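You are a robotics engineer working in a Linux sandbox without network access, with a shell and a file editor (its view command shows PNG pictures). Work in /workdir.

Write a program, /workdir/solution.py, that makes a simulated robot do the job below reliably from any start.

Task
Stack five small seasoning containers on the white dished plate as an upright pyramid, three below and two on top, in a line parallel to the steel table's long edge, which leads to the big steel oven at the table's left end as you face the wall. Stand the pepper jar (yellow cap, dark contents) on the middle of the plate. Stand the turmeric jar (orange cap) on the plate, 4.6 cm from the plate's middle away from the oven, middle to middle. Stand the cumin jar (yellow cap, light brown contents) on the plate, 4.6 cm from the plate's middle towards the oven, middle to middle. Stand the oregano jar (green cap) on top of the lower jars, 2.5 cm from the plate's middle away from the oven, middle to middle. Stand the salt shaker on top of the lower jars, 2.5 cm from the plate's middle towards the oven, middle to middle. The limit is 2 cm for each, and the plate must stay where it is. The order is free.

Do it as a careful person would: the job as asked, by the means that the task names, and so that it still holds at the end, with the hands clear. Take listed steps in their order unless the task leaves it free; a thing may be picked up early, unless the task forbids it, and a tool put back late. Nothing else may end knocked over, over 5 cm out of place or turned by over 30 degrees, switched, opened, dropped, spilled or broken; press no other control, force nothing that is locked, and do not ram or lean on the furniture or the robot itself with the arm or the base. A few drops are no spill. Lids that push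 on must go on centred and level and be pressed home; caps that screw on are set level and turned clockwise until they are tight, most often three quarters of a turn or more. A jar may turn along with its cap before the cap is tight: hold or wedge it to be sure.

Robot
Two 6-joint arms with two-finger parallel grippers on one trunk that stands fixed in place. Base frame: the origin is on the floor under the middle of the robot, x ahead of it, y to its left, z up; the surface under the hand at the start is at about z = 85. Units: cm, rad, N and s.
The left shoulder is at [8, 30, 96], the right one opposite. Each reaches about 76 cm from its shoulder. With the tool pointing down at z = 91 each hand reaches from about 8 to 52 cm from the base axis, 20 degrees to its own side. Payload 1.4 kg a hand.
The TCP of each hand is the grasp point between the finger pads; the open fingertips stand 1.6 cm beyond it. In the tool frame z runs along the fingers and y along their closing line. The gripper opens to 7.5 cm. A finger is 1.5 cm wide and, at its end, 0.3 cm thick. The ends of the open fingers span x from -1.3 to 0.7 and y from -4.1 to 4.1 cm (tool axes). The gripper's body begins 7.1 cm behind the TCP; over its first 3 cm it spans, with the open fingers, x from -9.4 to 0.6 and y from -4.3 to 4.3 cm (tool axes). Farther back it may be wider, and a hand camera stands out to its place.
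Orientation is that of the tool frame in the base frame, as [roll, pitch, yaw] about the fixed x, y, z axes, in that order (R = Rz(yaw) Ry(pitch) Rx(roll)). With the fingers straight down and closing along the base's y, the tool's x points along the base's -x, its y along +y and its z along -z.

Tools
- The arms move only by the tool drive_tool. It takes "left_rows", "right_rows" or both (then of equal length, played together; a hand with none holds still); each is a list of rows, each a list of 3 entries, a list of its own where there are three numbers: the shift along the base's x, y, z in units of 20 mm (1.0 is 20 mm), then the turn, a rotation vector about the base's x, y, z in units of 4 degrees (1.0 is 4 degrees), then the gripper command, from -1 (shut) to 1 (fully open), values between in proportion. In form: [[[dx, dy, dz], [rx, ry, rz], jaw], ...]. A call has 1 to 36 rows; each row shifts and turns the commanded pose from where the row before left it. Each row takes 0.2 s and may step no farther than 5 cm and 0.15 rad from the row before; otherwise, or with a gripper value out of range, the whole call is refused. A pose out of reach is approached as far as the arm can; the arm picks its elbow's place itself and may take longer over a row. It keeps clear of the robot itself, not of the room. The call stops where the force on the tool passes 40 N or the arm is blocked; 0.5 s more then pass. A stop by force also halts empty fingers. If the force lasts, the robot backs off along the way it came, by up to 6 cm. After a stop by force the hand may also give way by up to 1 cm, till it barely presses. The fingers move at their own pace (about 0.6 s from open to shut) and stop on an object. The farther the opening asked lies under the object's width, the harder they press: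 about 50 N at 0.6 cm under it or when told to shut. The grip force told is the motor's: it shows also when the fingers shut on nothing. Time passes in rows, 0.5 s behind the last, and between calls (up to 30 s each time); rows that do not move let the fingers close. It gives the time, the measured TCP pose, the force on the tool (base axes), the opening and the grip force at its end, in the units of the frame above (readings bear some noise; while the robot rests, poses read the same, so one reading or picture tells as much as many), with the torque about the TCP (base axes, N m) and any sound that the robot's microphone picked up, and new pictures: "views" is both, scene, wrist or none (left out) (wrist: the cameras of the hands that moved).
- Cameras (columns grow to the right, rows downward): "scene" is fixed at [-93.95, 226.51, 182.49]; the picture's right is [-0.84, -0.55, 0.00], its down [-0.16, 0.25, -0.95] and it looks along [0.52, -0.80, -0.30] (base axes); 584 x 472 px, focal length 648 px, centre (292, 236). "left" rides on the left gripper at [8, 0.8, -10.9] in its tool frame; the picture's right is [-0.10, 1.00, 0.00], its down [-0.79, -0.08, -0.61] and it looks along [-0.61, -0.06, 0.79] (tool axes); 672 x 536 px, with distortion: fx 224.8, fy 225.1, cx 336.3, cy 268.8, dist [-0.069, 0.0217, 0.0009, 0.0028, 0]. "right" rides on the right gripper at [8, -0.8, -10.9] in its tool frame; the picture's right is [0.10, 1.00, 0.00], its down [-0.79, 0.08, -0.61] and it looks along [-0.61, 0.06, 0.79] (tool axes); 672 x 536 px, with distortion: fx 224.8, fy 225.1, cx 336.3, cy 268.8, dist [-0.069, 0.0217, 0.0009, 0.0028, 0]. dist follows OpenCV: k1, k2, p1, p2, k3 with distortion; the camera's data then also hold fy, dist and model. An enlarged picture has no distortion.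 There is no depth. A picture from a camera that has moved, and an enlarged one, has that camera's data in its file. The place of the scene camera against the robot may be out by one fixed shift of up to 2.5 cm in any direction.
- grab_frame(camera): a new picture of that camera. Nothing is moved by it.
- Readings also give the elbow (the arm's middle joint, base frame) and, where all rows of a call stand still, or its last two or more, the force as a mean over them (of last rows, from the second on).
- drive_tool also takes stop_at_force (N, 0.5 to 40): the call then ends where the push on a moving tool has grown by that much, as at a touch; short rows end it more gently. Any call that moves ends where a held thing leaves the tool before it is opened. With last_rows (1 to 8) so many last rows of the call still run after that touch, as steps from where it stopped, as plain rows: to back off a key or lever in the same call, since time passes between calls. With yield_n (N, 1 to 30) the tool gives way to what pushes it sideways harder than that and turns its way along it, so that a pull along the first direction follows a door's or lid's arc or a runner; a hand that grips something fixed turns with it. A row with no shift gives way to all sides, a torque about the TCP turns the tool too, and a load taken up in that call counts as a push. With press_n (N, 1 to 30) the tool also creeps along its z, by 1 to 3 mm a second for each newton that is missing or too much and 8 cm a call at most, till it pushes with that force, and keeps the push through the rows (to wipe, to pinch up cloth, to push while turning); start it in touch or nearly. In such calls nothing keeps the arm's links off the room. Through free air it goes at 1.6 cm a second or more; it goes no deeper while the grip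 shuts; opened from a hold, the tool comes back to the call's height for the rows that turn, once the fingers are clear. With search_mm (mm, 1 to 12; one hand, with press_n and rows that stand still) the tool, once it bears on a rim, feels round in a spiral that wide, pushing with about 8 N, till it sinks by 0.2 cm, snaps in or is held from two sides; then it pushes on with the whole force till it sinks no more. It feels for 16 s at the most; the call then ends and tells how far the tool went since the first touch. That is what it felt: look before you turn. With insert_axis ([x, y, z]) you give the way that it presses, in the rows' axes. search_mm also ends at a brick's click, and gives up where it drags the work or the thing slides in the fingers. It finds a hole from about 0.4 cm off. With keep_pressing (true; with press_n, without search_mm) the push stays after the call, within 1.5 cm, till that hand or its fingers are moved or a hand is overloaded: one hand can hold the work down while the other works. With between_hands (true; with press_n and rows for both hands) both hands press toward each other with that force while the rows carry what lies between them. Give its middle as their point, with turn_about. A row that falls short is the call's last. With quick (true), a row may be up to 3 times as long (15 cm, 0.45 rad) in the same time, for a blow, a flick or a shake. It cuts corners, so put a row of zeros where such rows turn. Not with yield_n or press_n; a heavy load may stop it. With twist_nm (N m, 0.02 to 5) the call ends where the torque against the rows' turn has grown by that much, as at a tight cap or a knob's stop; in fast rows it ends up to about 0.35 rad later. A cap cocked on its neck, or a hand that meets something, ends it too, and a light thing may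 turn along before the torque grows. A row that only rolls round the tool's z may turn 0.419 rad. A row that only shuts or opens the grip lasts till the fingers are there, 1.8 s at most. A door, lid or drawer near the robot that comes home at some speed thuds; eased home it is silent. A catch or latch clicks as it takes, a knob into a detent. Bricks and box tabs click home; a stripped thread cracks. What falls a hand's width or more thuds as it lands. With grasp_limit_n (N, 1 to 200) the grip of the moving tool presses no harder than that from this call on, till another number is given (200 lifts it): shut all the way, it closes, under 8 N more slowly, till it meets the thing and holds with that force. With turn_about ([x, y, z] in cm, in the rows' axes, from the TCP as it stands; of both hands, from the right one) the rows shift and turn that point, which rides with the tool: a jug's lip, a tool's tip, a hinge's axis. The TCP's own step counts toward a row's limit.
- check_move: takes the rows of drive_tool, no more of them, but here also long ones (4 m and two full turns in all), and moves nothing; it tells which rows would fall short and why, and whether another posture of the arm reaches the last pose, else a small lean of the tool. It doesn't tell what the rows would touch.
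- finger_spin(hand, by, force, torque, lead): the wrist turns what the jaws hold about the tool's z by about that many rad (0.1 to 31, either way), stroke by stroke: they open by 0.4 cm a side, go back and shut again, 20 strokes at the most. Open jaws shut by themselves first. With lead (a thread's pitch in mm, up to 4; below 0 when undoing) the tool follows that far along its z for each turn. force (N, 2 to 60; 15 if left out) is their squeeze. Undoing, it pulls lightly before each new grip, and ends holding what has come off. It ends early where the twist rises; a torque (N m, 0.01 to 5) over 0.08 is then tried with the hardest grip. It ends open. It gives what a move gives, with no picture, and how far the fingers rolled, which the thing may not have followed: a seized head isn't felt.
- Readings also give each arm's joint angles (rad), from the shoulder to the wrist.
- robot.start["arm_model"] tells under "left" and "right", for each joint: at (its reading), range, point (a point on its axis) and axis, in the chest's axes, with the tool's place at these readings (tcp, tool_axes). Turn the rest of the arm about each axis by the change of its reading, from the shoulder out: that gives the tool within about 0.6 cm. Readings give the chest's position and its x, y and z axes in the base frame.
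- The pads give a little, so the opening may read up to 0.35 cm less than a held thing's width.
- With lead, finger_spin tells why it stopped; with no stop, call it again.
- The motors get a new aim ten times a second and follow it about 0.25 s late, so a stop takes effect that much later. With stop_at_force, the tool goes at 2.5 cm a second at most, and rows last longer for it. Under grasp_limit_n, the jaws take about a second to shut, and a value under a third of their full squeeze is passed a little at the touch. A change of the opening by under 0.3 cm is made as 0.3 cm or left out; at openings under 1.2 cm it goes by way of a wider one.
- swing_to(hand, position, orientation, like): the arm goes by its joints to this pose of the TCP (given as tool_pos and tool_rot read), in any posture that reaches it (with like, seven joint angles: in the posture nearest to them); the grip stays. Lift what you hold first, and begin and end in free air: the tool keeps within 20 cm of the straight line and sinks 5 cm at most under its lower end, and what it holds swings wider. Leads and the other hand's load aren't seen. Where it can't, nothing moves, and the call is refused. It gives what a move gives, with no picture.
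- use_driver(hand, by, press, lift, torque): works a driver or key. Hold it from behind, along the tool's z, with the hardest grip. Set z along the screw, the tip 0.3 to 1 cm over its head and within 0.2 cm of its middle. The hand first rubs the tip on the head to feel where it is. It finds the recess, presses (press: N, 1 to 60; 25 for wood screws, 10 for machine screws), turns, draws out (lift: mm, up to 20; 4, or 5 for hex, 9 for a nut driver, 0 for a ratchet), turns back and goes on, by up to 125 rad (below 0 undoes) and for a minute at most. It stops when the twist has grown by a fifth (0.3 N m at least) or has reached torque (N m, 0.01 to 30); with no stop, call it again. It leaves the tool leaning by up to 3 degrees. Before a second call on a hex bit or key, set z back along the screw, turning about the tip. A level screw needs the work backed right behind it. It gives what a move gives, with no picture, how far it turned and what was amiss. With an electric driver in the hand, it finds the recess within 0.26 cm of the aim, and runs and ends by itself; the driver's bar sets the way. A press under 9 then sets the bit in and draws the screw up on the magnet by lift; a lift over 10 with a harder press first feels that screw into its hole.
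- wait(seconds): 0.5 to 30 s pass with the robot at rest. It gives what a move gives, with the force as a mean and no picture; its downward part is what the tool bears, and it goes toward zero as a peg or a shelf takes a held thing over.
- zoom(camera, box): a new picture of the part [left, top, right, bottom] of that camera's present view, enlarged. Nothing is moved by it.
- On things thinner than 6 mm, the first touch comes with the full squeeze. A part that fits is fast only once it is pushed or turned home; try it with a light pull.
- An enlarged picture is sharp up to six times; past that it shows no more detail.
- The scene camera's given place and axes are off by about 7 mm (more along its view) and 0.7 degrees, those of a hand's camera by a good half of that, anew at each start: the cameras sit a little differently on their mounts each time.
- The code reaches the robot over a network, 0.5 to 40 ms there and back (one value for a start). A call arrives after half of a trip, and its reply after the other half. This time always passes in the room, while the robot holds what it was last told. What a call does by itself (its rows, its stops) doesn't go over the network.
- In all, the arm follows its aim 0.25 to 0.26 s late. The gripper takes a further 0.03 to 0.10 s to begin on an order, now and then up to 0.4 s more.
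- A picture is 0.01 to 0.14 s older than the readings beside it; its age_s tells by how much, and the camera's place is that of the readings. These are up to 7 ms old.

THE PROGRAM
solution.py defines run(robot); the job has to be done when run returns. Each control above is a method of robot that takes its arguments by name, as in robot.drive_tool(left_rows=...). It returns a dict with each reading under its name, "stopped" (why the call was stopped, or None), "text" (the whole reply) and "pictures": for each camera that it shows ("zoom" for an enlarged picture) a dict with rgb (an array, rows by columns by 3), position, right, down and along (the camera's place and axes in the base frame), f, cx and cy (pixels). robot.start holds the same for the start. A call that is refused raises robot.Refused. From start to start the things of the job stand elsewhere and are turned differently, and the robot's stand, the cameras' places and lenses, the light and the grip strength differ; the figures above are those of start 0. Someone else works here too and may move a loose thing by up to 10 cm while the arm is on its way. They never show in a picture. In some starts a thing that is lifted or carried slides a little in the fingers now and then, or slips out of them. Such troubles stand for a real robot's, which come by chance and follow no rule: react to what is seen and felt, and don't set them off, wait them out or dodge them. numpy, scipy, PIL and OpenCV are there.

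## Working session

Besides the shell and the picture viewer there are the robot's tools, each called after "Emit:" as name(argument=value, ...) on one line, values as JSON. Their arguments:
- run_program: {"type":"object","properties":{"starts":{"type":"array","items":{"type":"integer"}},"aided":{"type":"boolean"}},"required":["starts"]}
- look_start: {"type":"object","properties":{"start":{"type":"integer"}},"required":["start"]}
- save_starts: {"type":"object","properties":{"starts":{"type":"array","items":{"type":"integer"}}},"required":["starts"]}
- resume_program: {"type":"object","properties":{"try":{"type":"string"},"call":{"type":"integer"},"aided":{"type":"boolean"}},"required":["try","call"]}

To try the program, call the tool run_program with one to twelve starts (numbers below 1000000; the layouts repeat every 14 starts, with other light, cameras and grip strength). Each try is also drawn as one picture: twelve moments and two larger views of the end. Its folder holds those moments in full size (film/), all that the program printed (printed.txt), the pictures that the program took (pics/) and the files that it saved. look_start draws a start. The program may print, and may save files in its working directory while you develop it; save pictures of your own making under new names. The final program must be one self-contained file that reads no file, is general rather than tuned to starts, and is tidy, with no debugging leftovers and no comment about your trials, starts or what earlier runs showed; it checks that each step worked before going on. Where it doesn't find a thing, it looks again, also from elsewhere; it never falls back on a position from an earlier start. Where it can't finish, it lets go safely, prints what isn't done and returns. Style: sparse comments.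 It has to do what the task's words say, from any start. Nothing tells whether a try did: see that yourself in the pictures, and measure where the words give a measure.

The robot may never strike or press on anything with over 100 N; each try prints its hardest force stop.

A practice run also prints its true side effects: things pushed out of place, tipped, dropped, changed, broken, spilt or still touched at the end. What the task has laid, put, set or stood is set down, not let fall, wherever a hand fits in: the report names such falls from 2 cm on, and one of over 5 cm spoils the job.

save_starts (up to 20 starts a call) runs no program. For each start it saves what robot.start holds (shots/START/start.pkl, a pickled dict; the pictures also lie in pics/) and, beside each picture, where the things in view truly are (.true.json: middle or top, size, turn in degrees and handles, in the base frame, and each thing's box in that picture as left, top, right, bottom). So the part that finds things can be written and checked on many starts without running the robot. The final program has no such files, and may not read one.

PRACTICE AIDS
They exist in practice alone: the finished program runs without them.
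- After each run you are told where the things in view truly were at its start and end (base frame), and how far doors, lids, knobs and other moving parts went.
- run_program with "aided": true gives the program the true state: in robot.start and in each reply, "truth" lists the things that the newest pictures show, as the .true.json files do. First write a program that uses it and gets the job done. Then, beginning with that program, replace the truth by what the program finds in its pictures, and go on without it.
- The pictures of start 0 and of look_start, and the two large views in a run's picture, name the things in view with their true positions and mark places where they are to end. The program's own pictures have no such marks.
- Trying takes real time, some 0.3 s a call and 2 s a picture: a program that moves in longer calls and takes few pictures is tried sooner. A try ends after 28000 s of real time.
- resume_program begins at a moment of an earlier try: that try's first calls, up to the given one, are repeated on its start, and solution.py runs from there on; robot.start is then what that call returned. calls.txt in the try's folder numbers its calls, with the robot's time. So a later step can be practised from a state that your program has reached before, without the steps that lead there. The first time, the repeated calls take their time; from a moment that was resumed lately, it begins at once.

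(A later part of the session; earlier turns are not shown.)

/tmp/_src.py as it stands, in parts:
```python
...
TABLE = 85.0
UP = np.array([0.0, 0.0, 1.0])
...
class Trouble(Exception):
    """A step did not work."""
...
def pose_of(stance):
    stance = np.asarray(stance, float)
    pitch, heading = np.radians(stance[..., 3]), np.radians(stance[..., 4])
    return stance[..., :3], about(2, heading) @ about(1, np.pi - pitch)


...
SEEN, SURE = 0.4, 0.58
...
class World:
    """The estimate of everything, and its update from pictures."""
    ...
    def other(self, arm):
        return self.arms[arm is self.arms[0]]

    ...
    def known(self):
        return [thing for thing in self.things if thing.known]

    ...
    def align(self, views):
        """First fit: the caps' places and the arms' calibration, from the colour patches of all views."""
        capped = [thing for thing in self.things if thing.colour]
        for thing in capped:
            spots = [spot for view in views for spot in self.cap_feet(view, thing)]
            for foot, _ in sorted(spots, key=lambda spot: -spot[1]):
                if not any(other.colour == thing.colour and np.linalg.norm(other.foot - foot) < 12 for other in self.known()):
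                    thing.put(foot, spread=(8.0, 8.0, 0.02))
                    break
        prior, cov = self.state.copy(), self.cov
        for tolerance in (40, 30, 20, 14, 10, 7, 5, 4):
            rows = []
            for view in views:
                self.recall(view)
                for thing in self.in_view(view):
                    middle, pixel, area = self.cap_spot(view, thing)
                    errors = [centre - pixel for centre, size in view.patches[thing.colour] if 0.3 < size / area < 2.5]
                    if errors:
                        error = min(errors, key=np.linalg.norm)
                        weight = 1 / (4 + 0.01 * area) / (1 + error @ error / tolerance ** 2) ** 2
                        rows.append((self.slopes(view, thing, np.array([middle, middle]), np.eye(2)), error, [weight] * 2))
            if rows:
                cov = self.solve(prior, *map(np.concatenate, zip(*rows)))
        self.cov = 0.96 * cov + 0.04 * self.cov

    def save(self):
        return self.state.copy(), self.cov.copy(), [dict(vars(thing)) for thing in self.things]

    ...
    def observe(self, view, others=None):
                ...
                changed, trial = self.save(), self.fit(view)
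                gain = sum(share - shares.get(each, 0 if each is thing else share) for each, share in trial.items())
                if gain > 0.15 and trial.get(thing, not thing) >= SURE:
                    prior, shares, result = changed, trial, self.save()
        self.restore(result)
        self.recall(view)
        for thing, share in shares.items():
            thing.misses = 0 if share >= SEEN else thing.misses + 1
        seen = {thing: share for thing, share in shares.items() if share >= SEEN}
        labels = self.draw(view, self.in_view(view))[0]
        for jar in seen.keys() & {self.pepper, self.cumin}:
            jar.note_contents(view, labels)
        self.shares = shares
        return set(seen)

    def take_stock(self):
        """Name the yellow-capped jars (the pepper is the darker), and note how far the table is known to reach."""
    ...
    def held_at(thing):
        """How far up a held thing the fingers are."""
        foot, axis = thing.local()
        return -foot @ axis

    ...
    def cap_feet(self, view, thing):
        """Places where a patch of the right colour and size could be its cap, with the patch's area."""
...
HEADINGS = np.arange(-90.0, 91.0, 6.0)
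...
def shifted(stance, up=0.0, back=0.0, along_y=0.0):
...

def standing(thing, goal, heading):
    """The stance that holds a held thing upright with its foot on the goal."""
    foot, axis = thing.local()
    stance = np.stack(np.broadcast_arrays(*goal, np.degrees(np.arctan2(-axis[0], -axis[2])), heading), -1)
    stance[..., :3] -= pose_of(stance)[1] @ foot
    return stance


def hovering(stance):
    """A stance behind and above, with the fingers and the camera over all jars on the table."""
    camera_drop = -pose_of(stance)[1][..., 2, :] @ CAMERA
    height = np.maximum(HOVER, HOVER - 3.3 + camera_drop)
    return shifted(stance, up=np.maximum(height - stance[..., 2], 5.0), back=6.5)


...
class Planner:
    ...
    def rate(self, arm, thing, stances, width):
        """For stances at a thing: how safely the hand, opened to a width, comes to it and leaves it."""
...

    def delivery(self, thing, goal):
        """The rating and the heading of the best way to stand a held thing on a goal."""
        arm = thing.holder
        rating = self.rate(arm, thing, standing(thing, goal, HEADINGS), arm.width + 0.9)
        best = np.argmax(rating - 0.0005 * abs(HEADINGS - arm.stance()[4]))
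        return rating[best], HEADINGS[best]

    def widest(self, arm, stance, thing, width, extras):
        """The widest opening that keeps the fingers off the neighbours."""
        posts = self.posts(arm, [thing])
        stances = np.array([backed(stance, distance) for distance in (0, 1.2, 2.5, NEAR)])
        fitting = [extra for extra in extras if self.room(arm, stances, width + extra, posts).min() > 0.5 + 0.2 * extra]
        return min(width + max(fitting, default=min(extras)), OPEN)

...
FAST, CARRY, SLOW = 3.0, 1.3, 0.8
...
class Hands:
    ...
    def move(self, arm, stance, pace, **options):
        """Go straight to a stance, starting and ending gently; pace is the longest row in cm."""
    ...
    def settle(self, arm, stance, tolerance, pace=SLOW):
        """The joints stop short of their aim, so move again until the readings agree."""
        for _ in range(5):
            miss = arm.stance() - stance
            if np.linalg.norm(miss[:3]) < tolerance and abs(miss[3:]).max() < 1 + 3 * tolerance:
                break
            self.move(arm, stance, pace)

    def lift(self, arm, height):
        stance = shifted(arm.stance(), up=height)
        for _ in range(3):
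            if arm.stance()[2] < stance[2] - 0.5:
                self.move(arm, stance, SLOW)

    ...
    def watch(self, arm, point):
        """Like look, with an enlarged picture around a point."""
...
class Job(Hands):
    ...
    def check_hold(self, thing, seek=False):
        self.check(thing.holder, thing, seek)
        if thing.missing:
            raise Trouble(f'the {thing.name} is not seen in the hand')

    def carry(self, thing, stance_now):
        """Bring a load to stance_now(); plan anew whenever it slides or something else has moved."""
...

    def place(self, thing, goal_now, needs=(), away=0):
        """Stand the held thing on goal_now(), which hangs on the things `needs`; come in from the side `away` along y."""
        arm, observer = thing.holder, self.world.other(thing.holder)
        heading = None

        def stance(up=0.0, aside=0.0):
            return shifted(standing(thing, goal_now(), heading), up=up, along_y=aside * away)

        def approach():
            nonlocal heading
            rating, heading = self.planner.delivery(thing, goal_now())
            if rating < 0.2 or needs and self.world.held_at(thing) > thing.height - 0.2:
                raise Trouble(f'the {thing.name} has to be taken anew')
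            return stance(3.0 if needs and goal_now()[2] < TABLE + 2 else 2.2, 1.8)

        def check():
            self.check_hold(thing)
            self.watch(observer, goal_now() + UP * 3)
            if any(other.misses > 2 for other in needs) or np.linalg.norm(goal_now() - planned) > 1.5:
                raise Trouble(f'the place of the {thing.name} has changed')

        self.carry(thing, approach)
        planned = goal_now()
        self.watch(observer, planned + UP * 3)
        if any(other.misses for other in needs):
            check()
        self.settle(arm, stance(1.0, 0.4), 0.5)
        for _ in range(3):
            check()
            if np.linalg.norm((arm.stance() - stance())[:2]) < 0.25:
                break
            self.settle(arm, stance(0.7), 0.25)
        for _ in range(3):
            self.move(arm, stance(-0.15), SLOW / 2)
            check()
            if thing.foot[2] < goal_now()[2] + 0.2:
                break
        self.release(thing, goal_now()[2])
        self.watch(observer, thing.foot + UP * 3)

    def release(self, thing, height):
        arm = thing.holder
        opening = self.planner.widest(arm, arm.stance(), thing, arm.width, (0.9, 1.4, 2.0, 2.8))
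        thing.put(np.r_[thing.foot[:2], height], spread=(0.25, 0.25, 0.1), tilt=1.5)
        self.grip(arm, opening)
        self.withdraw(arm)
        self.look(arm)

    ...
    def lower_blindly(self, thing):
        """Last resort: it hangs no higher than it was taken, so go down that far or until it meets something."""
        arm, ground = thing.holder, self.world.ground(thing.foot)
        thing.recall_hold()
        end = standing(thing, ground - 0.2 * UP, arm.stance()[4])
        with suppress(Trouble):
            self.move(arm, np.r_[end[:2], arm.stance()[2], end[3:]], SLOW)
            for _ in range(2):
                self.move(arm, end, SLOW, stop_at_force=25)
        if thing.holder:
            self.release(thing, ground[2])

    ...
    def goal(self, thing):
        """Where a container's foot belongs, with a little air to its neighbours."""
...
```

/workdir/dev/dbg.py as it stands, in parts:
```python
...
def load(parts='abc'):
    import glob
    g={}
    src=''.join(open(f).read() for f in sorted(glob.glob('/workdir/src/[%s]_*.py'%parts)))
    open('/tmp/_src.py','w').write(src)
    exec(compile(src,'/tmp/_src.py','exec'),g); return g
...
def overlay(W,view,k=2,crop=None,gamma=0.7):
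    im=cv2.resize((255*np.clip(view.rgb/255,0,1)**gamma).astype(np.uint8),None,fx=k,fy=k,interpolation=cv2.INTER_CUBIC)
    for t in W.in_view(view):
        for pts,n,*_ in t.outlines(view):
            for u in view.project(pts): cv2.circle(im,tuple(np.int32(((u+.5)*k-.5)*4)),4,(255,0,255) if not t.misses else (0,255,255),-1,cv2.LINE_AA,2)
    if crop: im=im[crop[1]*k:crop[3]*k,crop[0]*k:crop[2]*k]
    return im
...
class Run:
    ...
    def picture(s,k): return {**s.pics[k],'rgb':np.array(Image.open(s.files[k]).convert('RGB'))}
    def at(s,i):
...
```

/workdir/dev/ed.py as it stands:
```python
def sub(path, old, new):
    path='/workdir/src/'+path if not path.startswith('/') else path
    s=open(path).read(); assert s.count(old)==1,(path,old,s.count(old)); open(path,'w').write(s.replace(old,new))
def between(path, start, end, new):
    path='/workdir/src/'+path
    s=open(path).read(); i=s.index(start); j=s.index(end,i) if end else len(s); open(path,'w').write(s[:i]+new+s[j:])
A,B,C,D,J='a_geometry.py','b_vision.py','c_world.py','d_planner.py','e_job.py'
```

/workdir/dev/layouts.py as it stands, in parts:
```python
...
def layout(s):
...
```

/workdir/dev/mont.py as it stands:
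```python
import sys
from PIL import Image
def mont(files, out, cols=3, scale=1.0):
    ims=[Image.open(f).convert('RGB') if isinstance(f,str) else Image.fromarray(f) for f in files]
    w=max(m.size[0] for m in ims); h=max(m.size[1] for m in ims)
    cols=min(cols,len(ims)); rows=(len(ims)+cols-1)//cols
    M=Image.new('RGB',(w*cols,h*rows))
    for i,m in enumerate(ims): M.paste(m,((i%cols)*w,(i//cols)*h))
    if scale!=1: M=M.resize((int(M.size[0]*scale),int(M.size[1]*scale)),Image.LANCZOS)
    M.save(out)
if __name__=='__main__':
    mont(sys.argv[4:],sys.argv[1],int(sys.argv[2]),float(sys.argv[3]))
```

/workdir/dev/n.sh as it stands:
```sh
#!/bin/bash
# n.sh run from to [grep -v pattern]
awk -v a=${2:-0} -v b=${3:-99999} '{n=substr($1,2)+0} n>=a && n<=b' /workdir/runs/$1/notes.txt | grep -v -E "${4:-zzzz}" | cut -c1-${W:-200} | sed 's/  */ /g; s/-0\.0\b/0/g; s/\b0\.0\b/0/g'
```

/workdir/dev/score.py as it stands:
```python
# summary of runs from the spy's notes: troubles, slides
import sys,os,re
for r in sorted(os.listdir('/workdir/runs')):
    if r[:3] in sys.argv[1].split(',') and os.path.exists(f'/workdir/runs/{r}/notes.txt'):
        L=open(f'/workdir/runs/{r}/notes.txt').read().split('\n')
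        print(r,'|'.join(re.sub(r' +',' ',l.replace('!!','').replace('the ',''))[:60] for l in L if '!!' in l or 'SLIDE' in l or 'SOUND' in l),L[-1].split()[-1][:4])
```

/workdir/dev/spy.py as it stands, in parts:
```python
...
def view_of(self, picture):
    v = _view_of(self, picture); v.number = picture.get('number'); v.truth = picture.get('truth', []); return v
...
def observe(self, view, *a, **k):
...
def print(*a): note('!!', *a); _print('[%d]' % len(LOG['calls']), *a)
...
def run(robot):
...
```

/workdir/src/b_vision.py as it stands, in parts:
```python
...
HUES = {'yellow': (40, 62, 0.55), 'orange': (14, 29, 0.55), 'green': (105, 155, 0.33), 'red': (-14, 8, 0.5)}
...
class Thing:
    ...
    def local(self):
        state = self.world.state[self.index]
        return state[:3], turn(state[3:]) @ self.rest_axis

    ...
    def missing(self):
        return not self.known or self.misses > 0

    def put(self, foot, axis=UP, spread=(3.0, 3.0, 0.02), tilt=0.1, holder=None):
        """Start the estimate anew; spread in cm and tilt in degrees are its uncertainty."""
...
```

```bash
cd /workdir; python dev/score.py 015; W=175 dev/n.sh 015_start116 26 48 "sweep|widest|withdraw"
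```

```text
015_start103 [203 277s] The pyramid stands. 22.5
015_start113 [204 272s] The pyramid stands. 21.8
015_start114 [205 275s] The pyramid stands. 20.4
015_start115 [60 89s] SLIDE turmeric [-0.6 -0. 0. ]|[199 278s] The pyramid stands. 19.8
015_start116 [211 282s] The pyramid stands. 30.3
015_start117 [217 299s] The pyramid stands. 23.4
015_start118 [193 262s] The pyramid stands. 20.9
015_start119 [192 269s] The pyramid stands. 20.0
015_start120 [64 98s] SLIDE turmeric [ 0. 0. -0.6]|[179 238s] salt has to be taken anew|[229 305s] The pyramid stands. 25.1
015_start121 [214 284s] The pyramid stands. 21.3
015_start122 [204 279s] The pyramid stands. 20.8
015_start123 [177 236s] salt has to be taken anew|[210 277s] salt has to be taken anew|[276 356s] The pyramid stands. 27.6
[26 42s] drive r 2 [ 50.72 -23.89 94.6 71.35 6.08] w 7.11 F [-2.5, 1.0, 0.7] 
[27 44s] drive r 2 [ 50.82 -23.95 94.6 71.47 5.96] w 3.83 F [-2.6, 0.3, 0.1] 
[28 46s] drive r 6 [ 50.06 -23.99 95.5 68.92 5.97] w 3.83 F [-0.1, -0.1, -3.9] 
[29 47s] drive r 5 [ 50.91 -24.02 96.86 71.36 5.95] w 3.83 F [-0.2, 0.6, -1.3] 
[29 47s] >> place (pepper,,(plate),0.)
[30 47s] obs 15 r pep* 0.9 0.8,-0.5,-0.1 t1/1 | cum 0 0.9,-0.1,-2.2 t0/1 | sal 0.6 -1.0,-7.6,0 | tim 1.0 2.1,0.3,0 | pla 1.0 1.4,-0.1,-0.1 t1/0
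[30 47s] delivery (pepper,[67.94 3.65 85.62]) -> (1.24,30.)
[30 47s] route (right,[67.83 3.64 98.21 72.08 30. ],pepper) -> [[66.09 2.35 96.72 72.07 29.8 ] [67.83 3.64 98.21 72.08 30. ]]
[32 56s] drive r 38 [66.12 2.2 96.11 72.11 29.32] w 3.83 F [-7.5, -4.7, -1.5] 
[33 56s] obs 16 r pep* 0.9 1.2,-0.4,-0.1 t1/0 | sal 0.6 -1.0,-7.6,0 | tim 0.9 2.0,0.2,0 | pla 0.8 1.3,-0.2,-0.1 t1/0
[34 58s] drive r 5 [67.97 3.57 98.39 71.99 30.17] w 3.83 F [-9.0, -6.3, -1.9] 
[35 58s] obs 17 r pep* 0.9 1.1,-0.8,0 | sal 0.6 -1.6,-7.8,0 | tim 0.9 2.1,-0.1,0 | pla 1.0 1.3,-0.5,-0.1 t1/0
[36 58s] obs 18 l z pep* 0.7 1.0,-0.1,0.2 t6/0 | tur 0.9 1.2,-0.6,0 | ore 0.9 1.3,-0.6,0 | sal 0.5 -1.6,-7.8,0 | tim 1.0 2.0,-0.2,0 | pla 0.8 1.3,-0.5,-0.1 t1/0
[37 61s] drive r 7 [68.17 2.46 96.34 72.39 29.42] w 3.83 F [-0.4, 0.4, 1.5] 
[38 61s] obs 19 r pep* 0.9 1.1,-0.6,-0.1 | sal 0.5 -1.6,-7.8,0 | tim 1.0 2.0,-0.2,0 | pla 1.0 1.3,-0.5,-0.1 t1/0
[39 61s] obs 20 l z pep* 0.6 1.1,-0.2,0 t3/0 | tur 1.0 1.1,-0.5,0 | ore 0.9 1.2,-0.5,0 | sal 0.5 -1.6,-7.9,0 | tim 1.0 1.9,-0.2,0 | pla 0.8 1.3,-0.5,-0.1 t1/0
[40 63s] drive r 6 [67.94 2.76 95.22 71.84 29.91] w 3.83 F [-1.3, -0.2, 0.8] 
[41 63s] obs 21 r pep* 0.9 1.2,-0.7,-0.1 t1/0 | sal 0.4 -1.6,-7.9,0 | tim 1.0 1.9,-0.2,0 | pla 0.9 1.3,-0.5,-0.1 t1/0
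[42 63s] obs 22 l z pep* 0.8 1.1,-0.2,0.1 t4/0 | tur 0.9 1.1,-0.5,0 | ore 0.8 1.2,-0.5,0 | sal 0.5 -1.6,-7.9,0 | tim 1.0 1.9,-0.3,0 | pla 0.8 1.3,-0.5,-0.1 t1/0
[42 63s] >> release (pepper,85.62)
[43 65s] drive r 2 [68.25 2.75 95.6 72.85 29.91] w 6.62 F [0.5, 0.5, 0.3] 
[44 68s] drive r 11 [65.22 1.01 98.89 73.28 29.73] w 6.62 F [9.7, 6.1, -0.3] 
[45 69s] drive r 5 [ 62.7 -0.49 104.05 72.78 30.24] w 6.62 F [4.2, 3.0, -0.2] 
[46 71s] drive r 2 [ 62.69 -0.45 104.02 72.78 30.24] w 7.5 F [-0.3, -0.3, -0.1] 
[47 71s] obs 23 r pep 0.9 1.0,-0.1,0.1 | sal 0.3 -1.9,-7.4,0 | tim 1.0 1.7,0.3,0 | pla 1.0 1.1,0,-0.1 t1/0
[48 71s] obs 24 l z pep 0.7 1.0,0.3,0.1 t4/0 | tur 0.9 1.1,-0.1,0 | ore 0.9 1.1,0,0 | sal 0.5 -1.9,-7.4,0 | tim 1.0 1.7,0.3,0 | pla 0.8 1.1,0,-0.1 t1/0
```

```bash
cd /workdir && W=175 dev/n.sh 015_start116 143 172 "sweep|widest|withdraw"; echo ====; W=175 dev/n.sh 015_start123 163 245 "sweep|widest|withdraw|drive|obs|route"
```

```text
[143 200s] drive r 6 [ 70.28 -18.15 94.58 72.66 11.62] w 3.83 F [-0.2, -0.4, -3.0] 
[144 202s] drive r 6 [ 70.55 -18.08 95.79 73.87 11.56] w 3.83 F [2.1, -0.9, -2.6] 
[145 203s] drive r 3 [ 70.73 -18.08 96.42 74.66 11.56] w 3.83 F [-0.1, -0.1, -4.0] 
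[145 203s] >> place (oregano,,(pepper,turmeric),-1.)
[146 203s] obs 64 r pep 1.0 0.9,0,0 | tur 0.8 0.9,0,0 | ore* 0.8 0.8,0,0 t1/1 | tim 1.0 1.0,0.1,0
[146 203s] delivery (oregano,[67.95 0.77 95.91]) -> (1.09,24.)
[146 203s] route (right,[ 67.79 -1.16 107.47 75.77 24. ],oregano) -> [[ 69.69 -10.58 96.17 75.77 9.44] [ 68.68 -7.76 107.47 75.2 24.91] [ 67.79 -1.16 107.47 7
[147 206s] drive r 10 [ 69.8 -10.78 97.12 76.99 9.91] w 3.83 F [-6.1, -2.4, -2.1] 
[148 207s] drive r 3 [ 69.59 -10.5 96.13 75.63 9.19] w 3.83 F [-6.5, -3.0, -0.6] 
[149 207s] obs 65 r pep 1.0 0.9,0,0 | cum 1.0 0.9,0,0 t1/0 | tur 0.8 0.9,0,0 | ore* 0.8 0.8,0,0 t0/1 | tim 1.0 1.0,0,0
[150 211s] drive r 15 [ 68.88 -7.78 107.03 74.76 24.5 ] w 3.83 F [-7.3, -1.9, -4.2] 
[151 211s] obs 66 r pep 1.0 0.9,0,0 | cum 0.9 1.0,-0.1,0 t1/0 | tur 0.6 0.9,0,0 | ore* 0.8 0.9,0,-0.1 t2/1 | sal 0.9 1.2,0.4,0 | tim 1.0 1.0,0,0
[152 214s] drive r 9 [ 67.72 -1.14 107.88 76.06 24.21] w 3.83 F [-5.0, -3.7, -3.7] 
[153 214s] obs 67 r cum 0.9 1.0,0,0 t1/0 | tur 0.6 0.9,0,0 | ore* 0.8 0.9,0,-0.1 t0/1 | sal 0.9 1.2,0.4,0 | tim 1.0 1.0,0,0
[154 214s] obs 68 l z pep 0.9 0.9,0,0 | cum 0.9 1.0,0,0 | tur 1.0 0.9,0.1,0 | ore* 0.8 0.6,0.2,0 t3/1 | tim 1.0 1.0,0.1,0 | pla 0.8 1.0,0.2,0
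[155 216s] drive r 5 [ 67.96 -0.14 106.36 76.82 23.63] w 3.83 F [-0.4, -0.3, 0.4] 
[156 216s] obs 69 r pep 0.9 0.9,0,0 | cum 0.9 0.9,0,0 | tur 1.0 0.9,0.1,0 | ore* 0.8 0.9,0.1,-0.1 t1/2 | sal 0.8 1.2,0.4,0
[157 216s] obs 70 l z pep 0.9 0.8,0.1,0 | cum 0.9 0.9,0,0 | tur 0.9 0.8,0.1,0 | ore* 0.9 0.7,0.3,0 t2/2 | tim 1.0 0.9,0.1,0 | pla 1.0 0.9,0.2,0
[158 217s] drive r 3 [ 67.86 0.47 105.88 77.29 23.97] w 3.83 F [1.6, 0.4, 1.2] 
[159 217s] obs 71 r pep 1.0 0.8,0.1,0 | cum 0.9 0.9,0,0 | tur 1.0 0.8,0.1,0 | ore* 0.8 0.8,0,-0.1 t1/2 | sal 0.8 1.1,0.4,0
[160 217s] obs 72 l z pep 0.9 0.8,0.1,0 | cum 0.9 0.9,0,0 | tur 1.0 0.8,0.2,0 | ore* 0.9 0.7,0.2,0 t2/2 | tim 1.0 0.9,0.1,0 | pla 1.0 0.8,0.2,0
[161 219s] drive r 4 [ 68.06 0.62 105.35 78.36 24.04] w 3.83 F [1.8, 0.4, 1.6] 
[162 219s] obs 73 r pep 1.0 0.8,0.1,0 | cum 0.9 0.9,0,0 | tur 1.0 0.7,0.1,0 | ore* 0.8 0.9,0.1,0 t2/3 | sal 0.8 1.1,0.4,0
[163 219s] obs 74 l z pep 0.8 0.8,0.1,0 | cum 0.9 0.8,0.1,0 | tur 1.0 0.7,0.2,0 | ore* 1.0 0.7,0.3,0 t2/3 | tim 1.0 0.9,0.1,0 | pla 1.0 0.8,0.2,0
[163 219s] >> release (oregano,95.91)
[164 221s] drive r 2 [ 68.08 0.53 105.36 78.35 23.91] w 6.62 F [-0.9, -0.9, -0.6] 
[165 223s] drive r 11 [ 64.72 -0.7 109.45 80.18 23.86] w 6.62 F [8.6, 4.5, 1.8] 
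[166 224s] drive r 3 [ 62.18 -2.2 110.64 78.63 23.85] w 6.62 F [5.0, 1.8, 0.9] 
[167 226s] drive r 2 [ 62.2 -2.19 110.6 78.64 23.9 ] w 7.5 F [1.0, 0.8, -0.5] 
[168 226s] obs 75 r cum 0.9 0.8,0.1,0 | ore 0.8 0.8,0.2,-0.1 t1/0 | sal 0.9 1.0,0.5,0
[169 226s] obs 76 l z pep 0.8 0.7,0.2,0 | cum 0.9 0.8,0.1,0 | tur 1.0 0.6,0.3,0 | ore 0.7 0.7,0.2,-0.1 t1/0 | tim 1.0 0.8,0.2,0 | pla 1.0 0.7,0.3,0
[170 227s] drive l 2 [ 36.17 37.92 111.3 56.03 -30.46] w 7.5 F [0.9, -1.8, -1.7] 
[171 228s] drive r 2 [ 62.03 -2.08 110.65 78.64 24.03] w 7.5 F [1.3, 0, -0.7] 
[171 228s] route (right,[ 36. -38. 111. 56. 30.]) -> [[ 36. -38. 111. 56. 30.]]
[172 233s] drive r 24 [ 35.97 -38.4 111.27 55.68 29.62] w 7.5 F [-0.5, 3.2, -2.7] 
[172 233s] transfer (salt,[68.73 30.85 85.01],[67.72 5.94 95.93]) -> (0.85,left,7.4,3.3,71.,0.)
[172 233s] >> pick (salt,(0.85,left,7.4,3.3,71.,0.))
[172 233s] route (left,[ 61.92 30.85 103.58 71. 0. ]) -> [[ 61.92 30.85 103.58 71. 0. ]]
====
[166 219s] transfer (salt,[42.57 9.42 85.02],[ 51.31 -12.6 95.93]) -> (0.8,left,4.2,3.9,55.,-30.)
[166 219s] >> pick (salt,(0.8,left,4.2,3.9,55.,-30.))
[176 236s] >> place (salt,,(pepper,cumin),1.)
[177 236s] delivery (salt,[ 51.31 -12.6 95.93]) -> (-9.09,-42.)
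[177 236s] !! the salt has to be taken anew
[178 237s] >> set_aside (salt)
[178 237s] delivery (salt,[43.07 9.02 85. ]) -> (1.32,-30.)
[178 237s] >> place (salt,)
[179 237s] delivery (salt,[43.07 9.02 85. ]) -> (1.34,-30.)
[188 244s] >> release (salt,85.)
[197 258s] transfer (salt,[43.27 8.89 85.05],[ 51.28 -12.63 95.93]) -> (0.72,left,4.2,3.9,55.,6.)
[197 258s] >> pick (salt,(0.72,left,4.2,3.9,55.,6.))
[209 277s] >> place (salt,,(pepper,cumin),1.)
[210 277s] delivery (salt,[ 51.28 -12.56 95.93]) -> (-9.09,-42.)
[210 277s] !! the salt has to be taken anew
[211 278s] >> set_aside (salt)
[211 278s] delivery (salt,[44.11 8.82 85. ]) -> (1.34,-30.)
[211 278s] >> place (salt,)
[212 278s] delivery (salt,[44.11 8.82 85. ]) -> (1.34,-30.)
[228 295s] >> release (salt,85.)
[237 308s] transfer (salt,[44.39 8.56 85.03],[ 51.21 -12.61 95.93]) -> (0.68,left,4.2,3.9,55.,-60.)
[237 308s] >> pick (salt,(0.68,left,4.2,3.9,55.,-60.))
```

```bash
cd /workdir && W=200 dev/n.sh 015_start116 0 20 "drive|widest|withdraw"; cat dev/t17.py | head -40; cat dev/layouts.py
```

```text
[0 0s] >> survey ()
[16 22s] obs 0 l tur 1.0 1.4,-0.2,0 | ore 0.9 1.8,-0.2,0 | tim 1.0
[16 22s] obs 1 r pep 0.8 1.0,-0.1,0 | tur 0.9 1.5,-0.1,0 | ore 1.0 1.9,0.1,0 | tim 1.0
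[16 22s] obs 2 l pep 0.8 1.0,0.2,0 | tur 0.9 1.5,-0.1,0 | ore 0.9 1.8,0,0 | tim 1.0
[16 22s] obs 3 r pep 0.9 1.3,0,0 | tur 1.0 1.6,-0.1,0 | ore 0.8 1.9,0.1,0 | tim 1.0
[16 22s] obs 4 l pep 0.8 1.3,0,0 | tur 0.9 1.7,0,0 | ore 0.8 2.0,0.1,0 | tim 1.0
[16 22s] obs 5 r pep 0.9 1.0,-0.3,0 | tur 0.9 1.3,-0.3,0 | ore 1.0 1.6,-0.2,0 | tim 1.0
[16 22s] sweep salt 6 ([66.5 22.5 85. ],0.76)
[16 22s] sweep plate 6 ([68.5 4. 85. ],0.72)
[16 22s] obs 6 l tur 1.0 1.5,-0.3,0 | ore 0.9 1.8,-0.3,0 | tim 1.0 | pla 0.7 1.2,0.5,0
[16 22s] sweep salt 6 ([67. 22.5 85. ],0.71)
[16 22s] obs 7 r pep 0.9 1.0,-0.3,0 | tur 0.9 1.4,-0.3,0 | ore 1.0 1.7,-0.3,0 | tim 1.0 | pla 1.0 1.6,-0.2,0 t1/0
[16 22s] sweep salt 6 ([66.5 22.5 85. ],0.75)
[16 22s] obs 8 l cum 0.8 1.1,-0.2,0 | tur 0.9 1.4,-0.2,0 | ore 0.9 1.7,-0.2,0 | tim 1.0 | pla 0.7 1.6,0,0 t1/0
[16 22s] sweep salt 6 ([66.5 22.5 85. ],0.73)
[16 22s] obs 9 r cum 0.9 1.1,-0.2,0 | tur 1.0 1.4,-0.3,0 | ore 0.8 1.7,-0.2,0 | tim 1.0 | pla 1.0 1.6,0,0 t1/0
[16 22s] sweep salt 6 ([66.5 22.5 85. ],0.67)
[16 22s] obs 10 l cum 0.8 1.1,-0.2,0 | tur 0.9 1.4,-0.2,0 | ore 0.8 1.7,-0.1,0 | tim 1.0 | pla 0.8 1.6,0.1,0 t2/0
[16 22s] sweep salt 6 ([66.5 22.5 85. ],0.71)
[16 22s] obs 11 r pep 0.9 1.0,-0.3,0 | tur 0.9 1.3,-0.2,0 | ore 1.0 1.6,-0.2,0 | sal 0.6 -1.0,-7.7,0 | tim 1.0 | pla 1.0 1.5,0,0 t2/0
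[18 32s] transfer (pepper,[ 51.08 -23.72 85. ],[68.05 3.75 85.62]) -> (1.16,right,9.4,3.9,71.,6.)
[18 32s] >> pick (pepper,(1.16,right,9.4,3.9,71.,6.))
[18 32s] route (right,[ 44.33 -24.43 103.58 71. 6. ]) -> [[ 44.33 -24.43 103.58 71. 6. ]]
[20 35s] obs 12 r pep 0.9 0.8,-0.4,0 | tur 1.0 1.3,-0.3,0 | ore 1.0 1.5,-0.3,0 | sal 0.6 -0.9,-7.6,0 | tim 1.0 | pla 1.0 1.5,-0.1,0 t1/0
import sys; sys.path.insert(0,'/workdir/dev')
from dbg import *
for run,s in (('009',8),('009',0),('009',4),('009',6),('007',2)):
    P=[p for p in pictures(f'runs/{run}_start{s}') if p[1]!='scene']; J=Job(type('R',(),dict(start=start_of(s)))); W=J.world; arms={a.hand:a for a in W.arms}
    for h,a in arms.items():
        vs=[a.view_of(rgb(d)) for n,c,d in P if c==h][:3]; a.camera_shift=find_camera_shift(vs,a.mount)
    views=[arms[c].view_of(rgb(d)) for n,c,d in P[6:12]]
    t0=time.time(); W.align(views); print(s,'align',errl(W,s))
    for v in views: J.look(v.arm,v)
    print(s,'pass1',errl(W,s))
    J.find_white(views); print(s,'pass2',errl(W,s),np.array(W.pepper.shades),np.array(W.cumin.shades),time.time()-t0)
import json
def layout(s):
    T={}
    for k in (s%14,s%14+14,s%14+28):
        try:
            for c in ['scene','left','right']:
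                for t in json.load(open(f'/workdir/shots/{k}/pics/000_{c}.true.json'))['things']:
                    if 'centre' in t: T[(t['name'],tuple(t['centre']))]=t
        except FileNotFoundError: pass
    jars=[t['centre'][:2] for t in T.values() if t['name']=='spice jar']
    out=dict(zip(('pepper','turmeric','cumin','oregano'),jars))
    for t in T.values():
        k={'salt shaker':'salt','side plate':'plate','kitchen timer':'timer'}.get(t['name'])
        if k: out[k]=t['centre'][:2]
    return out
```

```bash
cd /workdir && python - <<'EOF'
import sys; sys.path.insert(0,'/workdir/dev')
from dbg import *
R=Run('015_start116'); ims=[]
for i in range(6):
    W,v=R.at(i); ims.append(overlay(W,v,1,gamma=0.8)); print(v.arm.hand,[(c.round(),a) for c,a in v.patches['yellow']],[(f.round(1),a) for f,a in W.cap_feet(v,W.pepper)])
Image.fromarray(np.vstack([np.hstack(ims[k:k+3]) for k in (0,3)])).save('/tmp/o.png')
EOF
```

```text
left [(array([263., 228.]), np.int32(243))] [(array([64.5, 22.4, 85. ]), np.int32(243))]
right [(array([430., 172.]), np.int32(622)), (array([605., 233.]), np.int32(354))] [(array([ 51.1, -23.6,  85. ]), np.int32(622)), (array([66.3, 22.2, 85. ]), np.int32(354))]
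left [(array([ 67., 197.]), np.int32(802)), (array([371., 165.]), np.int32(431))] [(array([ 51.5, -24.4,  85. ]), np.int32(802)), (array([66.6, 23.1, 85. ]), np.int32(431))]
right [(array([283.,  87.]), np.int32(1459)), (array([499., 207.]), np.int32(304))] [(array([ 50.6, -23.4,  85. ]), np.int32(1459)), (array([67.6, 23.8, 85. ]), np.int32(304))]
left [(array([344., 181.]), np.int32(233)), (array([177., 219.]), np.int32(123))] [(array([67. , 22.2, 85. ]), np.int32(233)), (array([ 50.7, -22.2,  85. ]), np.int32(123))]
right [(array([377., 143.]), np.int32(575)), (array([445., 209.]), np.int32(116))] [(array([ 50.9, -23.7,  85. ]), np.int32(575)), (array([66.6, 22.3, 85. ]), np.int32(116))]
```

View /tmp/o.png

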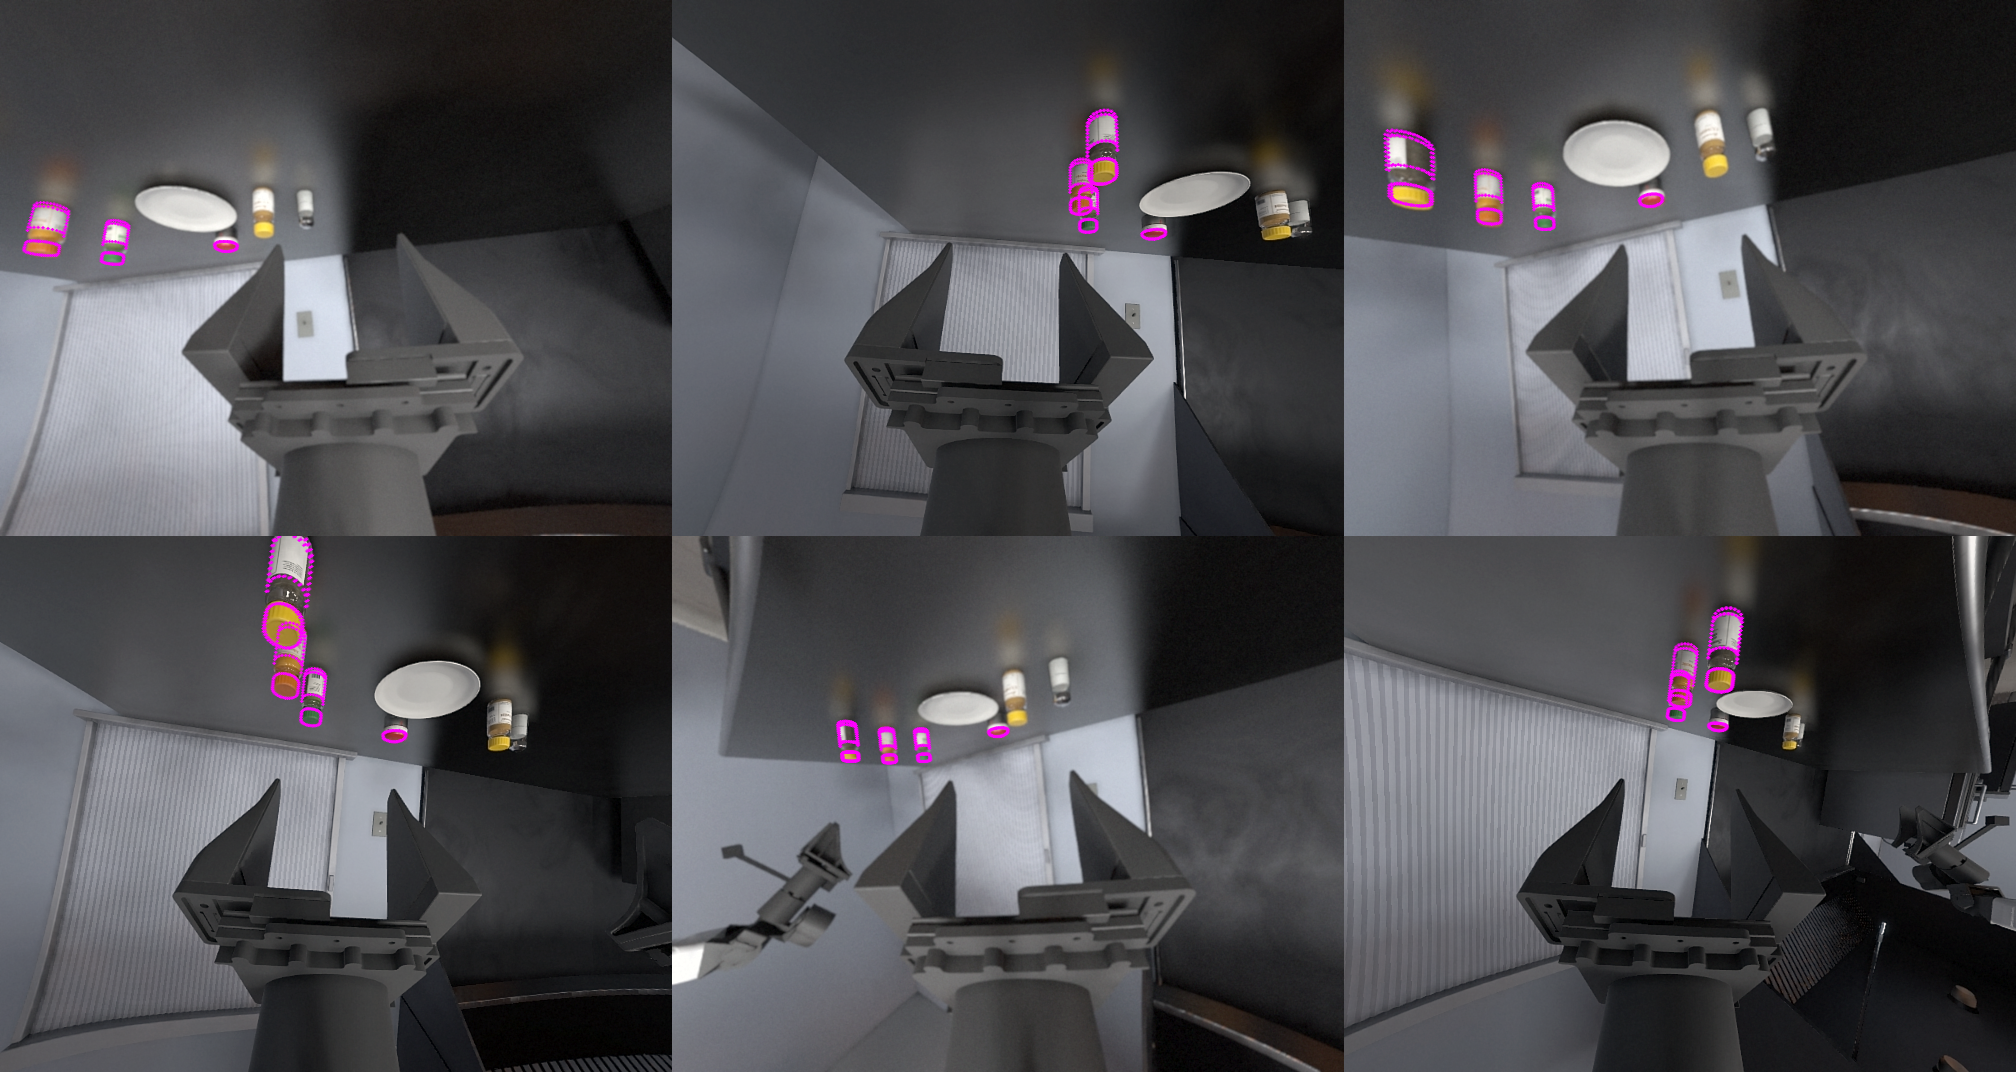

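```bash
cd /workdir && cat > dev/t28.py <<'EOF'
import sys,pickle,os,numpy as np
for r in sorted(os.listdir('/workdir/runs')):
    f=f'/workdir/runs/{r}/log.pkl'
    if r[:3]<'009' or not os.path.exists(f): continue
    L=pickle.load(open(f,'rb')); known=[]; out=[]
    for i,o in enumerate(L['obs']):
        for x in o['truth']:
            if x['name'] in ('spice jar','salt shaker','side plate','kitchen timer') and 'centre' in x:
                c=np.array(x['centre']); tcp=[rd[0][0] for rd in o['readings']]
                if all(np.linalg.norm(c[:2]-k[:2])>1.0 for k in known) and i>11 and min(np.linalg.norm((c-p)[:2]) for p in tcp)>4: out.append((i,x['name'],c.round(1).tolist()))
                known.append(c)
    if out: print(r,out[:4])
EOF
python dev/t28.py
python - <<'EOF'
import sys; sys.path.insert(0,'/workdir/dev')
from ed import *
between(C,"        capped = [thing for thing in self.things if thing.colour]\n","        prior, cov = self.state.copy(), self.cov\n",'''        for colour in HUES:
            things = [thing for thing in self.things if thing.colour == colour]
            sightings = [self.cap_feet(view, things[0])[:len(things)] for view in views]
            for thing, (foot, _) in zip(things, max(sightings, key=lambda spots: (len(spots), spots[-1][1] if spots else 0))):
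                thing.put(foot, spread=(8.0, 8.0, 0.02))
''')
sub(C,'''        seen = {thing: share for thing, share in shares.items() if share >= SEEN}
''','''        for pair in itertools.combinations([thing for thing in self.known() if thing in self.containers], 2):
            if not any(thing.holder or thing.misses for thing in pair) and np.linalg.norm(pair[0].foot - pair[1].foot) < 2.5:
                min(pair, key=lambda thing: shares.get(thing, 0) + bool(thing.colour)).known = False
        seen = {thing: share for thing, share in shares.items() if share >= SEEN and thing.known}
''')
between(D,"def standing(","def hovering",'''def upright_pitch(thing):
    axis = thing.local()[1]
    return np.degrees(np.arctan2(-axis[0], -axis[2]))


def standing(thing, goal, pitch, heading):
    """The stance that has a held thing's foot on the goal."""
    stance = np.stack(np.broadcast_arrays(*goal, pitch, heading), -1)
    stance[..., :3] -= pose_of(stance)[1] @ thing.local()[0]
    return stance


''')
between(D,"    def delivery(","    def widest",'''    def delivery(self, thing, goal):
        """The best way to stand a held thing on a goal: its rating, the thing's lean and the heading."""
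        arm = thing.holder
        leans, headings = np.meshgrid([0.0, -1.5, 1.5, -3.0, 3.0], HEADINGS)
        rating = self.rate(arm, thing, standing(thing, goal, upright_pitch(thing) + leans, headings), arm.width + 0.9)
        best = np.argmax(rating - 0.0005 * abs(headings - arm.stance()[4]) - 0.07 * leans ** 2)
        return rating.flat[best], leans.flat[best], headings.flat[best]

''')
between(J,"    def place(self","    def release",'''    def place(self, thing, goal_now, needs=(), away=0):
        """Stand the held thing on goal_now(), which hangs on the things `needs`; come in from the side `away` along y."""
        arm, observer = thing.holder, self.world.other(thing.holder)
        lean, heading, allowance = 0.0, 0.0, np.zeros(3)

        def stance(up=0.0, aside=0.0, play=1.5):
            pitch = upright_pitch(thing) + lean
            pitch = np.clip(arm.stance()[3], pitch - play, pitch + play)
            return shifted(standing(thing, goal_now() + allowance, pitch, heading), up=up, along_y=aside * away)

        def approach():
            nonlocal lean, heading
            rating, lean, heading = self.planner.delivery(thing, goal_now())
            if rating < 0.2 or needs and self.world.held_at(thing) > thing.height - 0.2:
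                raise Trouble(f'the {thing.name} has to be taken anew')
            return stance(3.0 if needs and goal_now()[2] < TABLE + 2 else 2.2, 1.8, play=0.0)

        def check():
            self.check_hold(thing)
            self.watch(observer, goal_now() + UP * 3)
            if any(other.misses > 2 for other in needs) or np.linalg.norm(goal_now() - planned) > 1.5:
                raise Trouble(f'the place of the {thing.name} has changed')

        def miss():
            return (thing.foot - goal_now()) * [1, 1, 0]

        self.carry(thing, approach)
        planned = goal_now()
        self.watch(observer, planned + UP * 3)
        if any(other.misses for other in needs):
            check()
        self.settle(arm, stance(1.0, 0.4), 0.5)
        for tolerance in (0.45, 0.6, np.inf):
            for _ in range(3):
                check()
                if np.linalg.norm(miss() - allowance) < 0.3 or not needs:
                    break
                self.settle(arm, stance(0.7), 0.25)
            for _ in range(3):
                self.move(arm, stance(-0.15), SLOW / 2)
                check()
                if thing.foot[2] < goal_now()[2] + 0.2:
                    break
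            if np.linalg.norm(miss()) < tolerance or not needs:
                break
            allowance -= 0.4 * miss()
            self.lift(arm, 1.1)
        self.release(thing, goal_now()[2])
        self.watch(observer, thing.foot + UP * 3)

''')
sub(J,"standing(thing, ground - 0.2 * UP, arm.stance()[4])","standing(thing, ground - 0.2 * UP, upright_pitch(thing), arm.stance()[4])")
EOF
cat > dev/t29.py <<'EOF'
# the survey again on logged pictures
import sys; sys.path.insert(0,'/workdir/dev')
from dbg import *
from multiprocessing import Pool
from layouts import layout
def job(run):
    R=Run(run); O=R.log['obs'][:6]; W=World(R.start); arms={a.hand:a for a in W.arms}; views=[]
    for a,(p,c) in zip(W.arms,O[0]['arms']): a.camera_shift=c
    for o in O:
        v=arms[o['hand']].view_of(R.picture(o['number'])); v.readings=o['readings']; views.append(v)
    W.align(views)
    for v in views: W.observe(v)
    for v in views: W.observe(v,views)
    miss=[t.name for t in W.missing()]
    if not miss: W.take_stock()
    L=layout(int(run.split('start')[1])); e={t.name:t.foot[:2]-L[t.name] for t in W.known() if t.name in L}
    m=np.median(list(e.values()),0); worst=max(e,key=lambda k:np.linalg.norm(e[k]-m))
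    return run,miss,m,worst,np.linalg.norm(e[worst]-m),W.timer.known,np.median(W.pepper.shades),np.median(W.cumin.shades)
if __name__=='__main__':
    runs=[r for r in sorted(os.listdir('/workdir/runs')) if r[:3] in sys.argv[1].split(',')]
    res=Pool(2).map(job,runs,1)
    print(len(res),'pepper shade max %.2f cumin min %.2f'%(max(r[6] for r in res),min(r[7] for r in res)))
    for r in res:
        if r[1] or r[4]>.9 or not r[5]: print(r)
EOF
time python dev/t29.py 012,013,014,015
```

```text
010_start1 [(80, 'spice jar', [56.1, 22.4, 88.3]), (80, 'spice jar', [43.6, 71.1, 87.1]), (80, 'salt shaker', [72.5, 37.7, 86.9]), (85, 'spice jar', [52.2, 14.5, 88.4])]
010_start4 [(12, 'kitchen timer', [81.0, 5.0, 86.7])]
012_start3 [(12, 'kitchen timer', [78.0, 4.9, 86.7])]
012_start5 [(12, 'kitchen timer', [77.5, 5.0, 86.7])]
013_start5 [(12, 'kitchen timer', [77.5, 5.0, 86.7])]
013_start9 [(12, 'kitchen timer', [78.0, 9.2, 86.7])]
014_start101 [(12, 'kitchen timer', [78.0, 4.9, 86.7])]
014_start102 [(13, 'kitchen timer', [81.0, 5.0, 86.7]), (82, 'spice jar', [68.9, -16.8, 90.0])]
014_start103 [(12, 'kitchen timer', [77.5, 5.0, 86.7])]
014_start104 [(12, 'kitchen timer', [76.2, 0.0, 86.7])]
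014_start107 [(12, 'kitchen timer', [78.0, 9.2, 86.7])]
014_start108 [(12, 'kitchen timer', [78.0, -12.9, 86.7])]
015_start103 [(12, 'kitchen timer', [77.5, 5.0, 86.7])]
015_start115 [(12, 'kitchen timer', [78.0, 4.9, 86.7])]
015_start116 [(14, 'kitchen timer', [81.0, 5.0, 86.7])]
015_start117 [(12, 'kitchen timer', [77.5, 5.0, 86.7])]
015_start118 [(12, 'kitchen timer', [76.2, 0.0, 86.7])]
015_start121 [(12, 'kitchen timer', [78.0, 9.2, 86.7])]
015_start122 [(12, 'kitchen timer', [78.0, -12.9, 86.7])]
34 pepper shade max 0.33 cumin min 0.50
('012_start2', [], array([-0.8 ,  1.19]), 'turmeric', np.float64(0.905362962377205), True, np.float32(0.3139016), np.float32(0.6344223))
('013_start11', [], array([-0.14, -0.1 ]), 'cumin', np.float64(0.9485593076822743), True, np.float32(0.3095978), np.float32(0.5981995))
('015_start123', [], array([-0.11, -0.02]), 'cumin', np.float64(1.0637168400299948), True, np.float32(0.2986499), np.float32(0.59173286))
real	2m40.981s
user	5m12.103s
sys	0m5.254s
```

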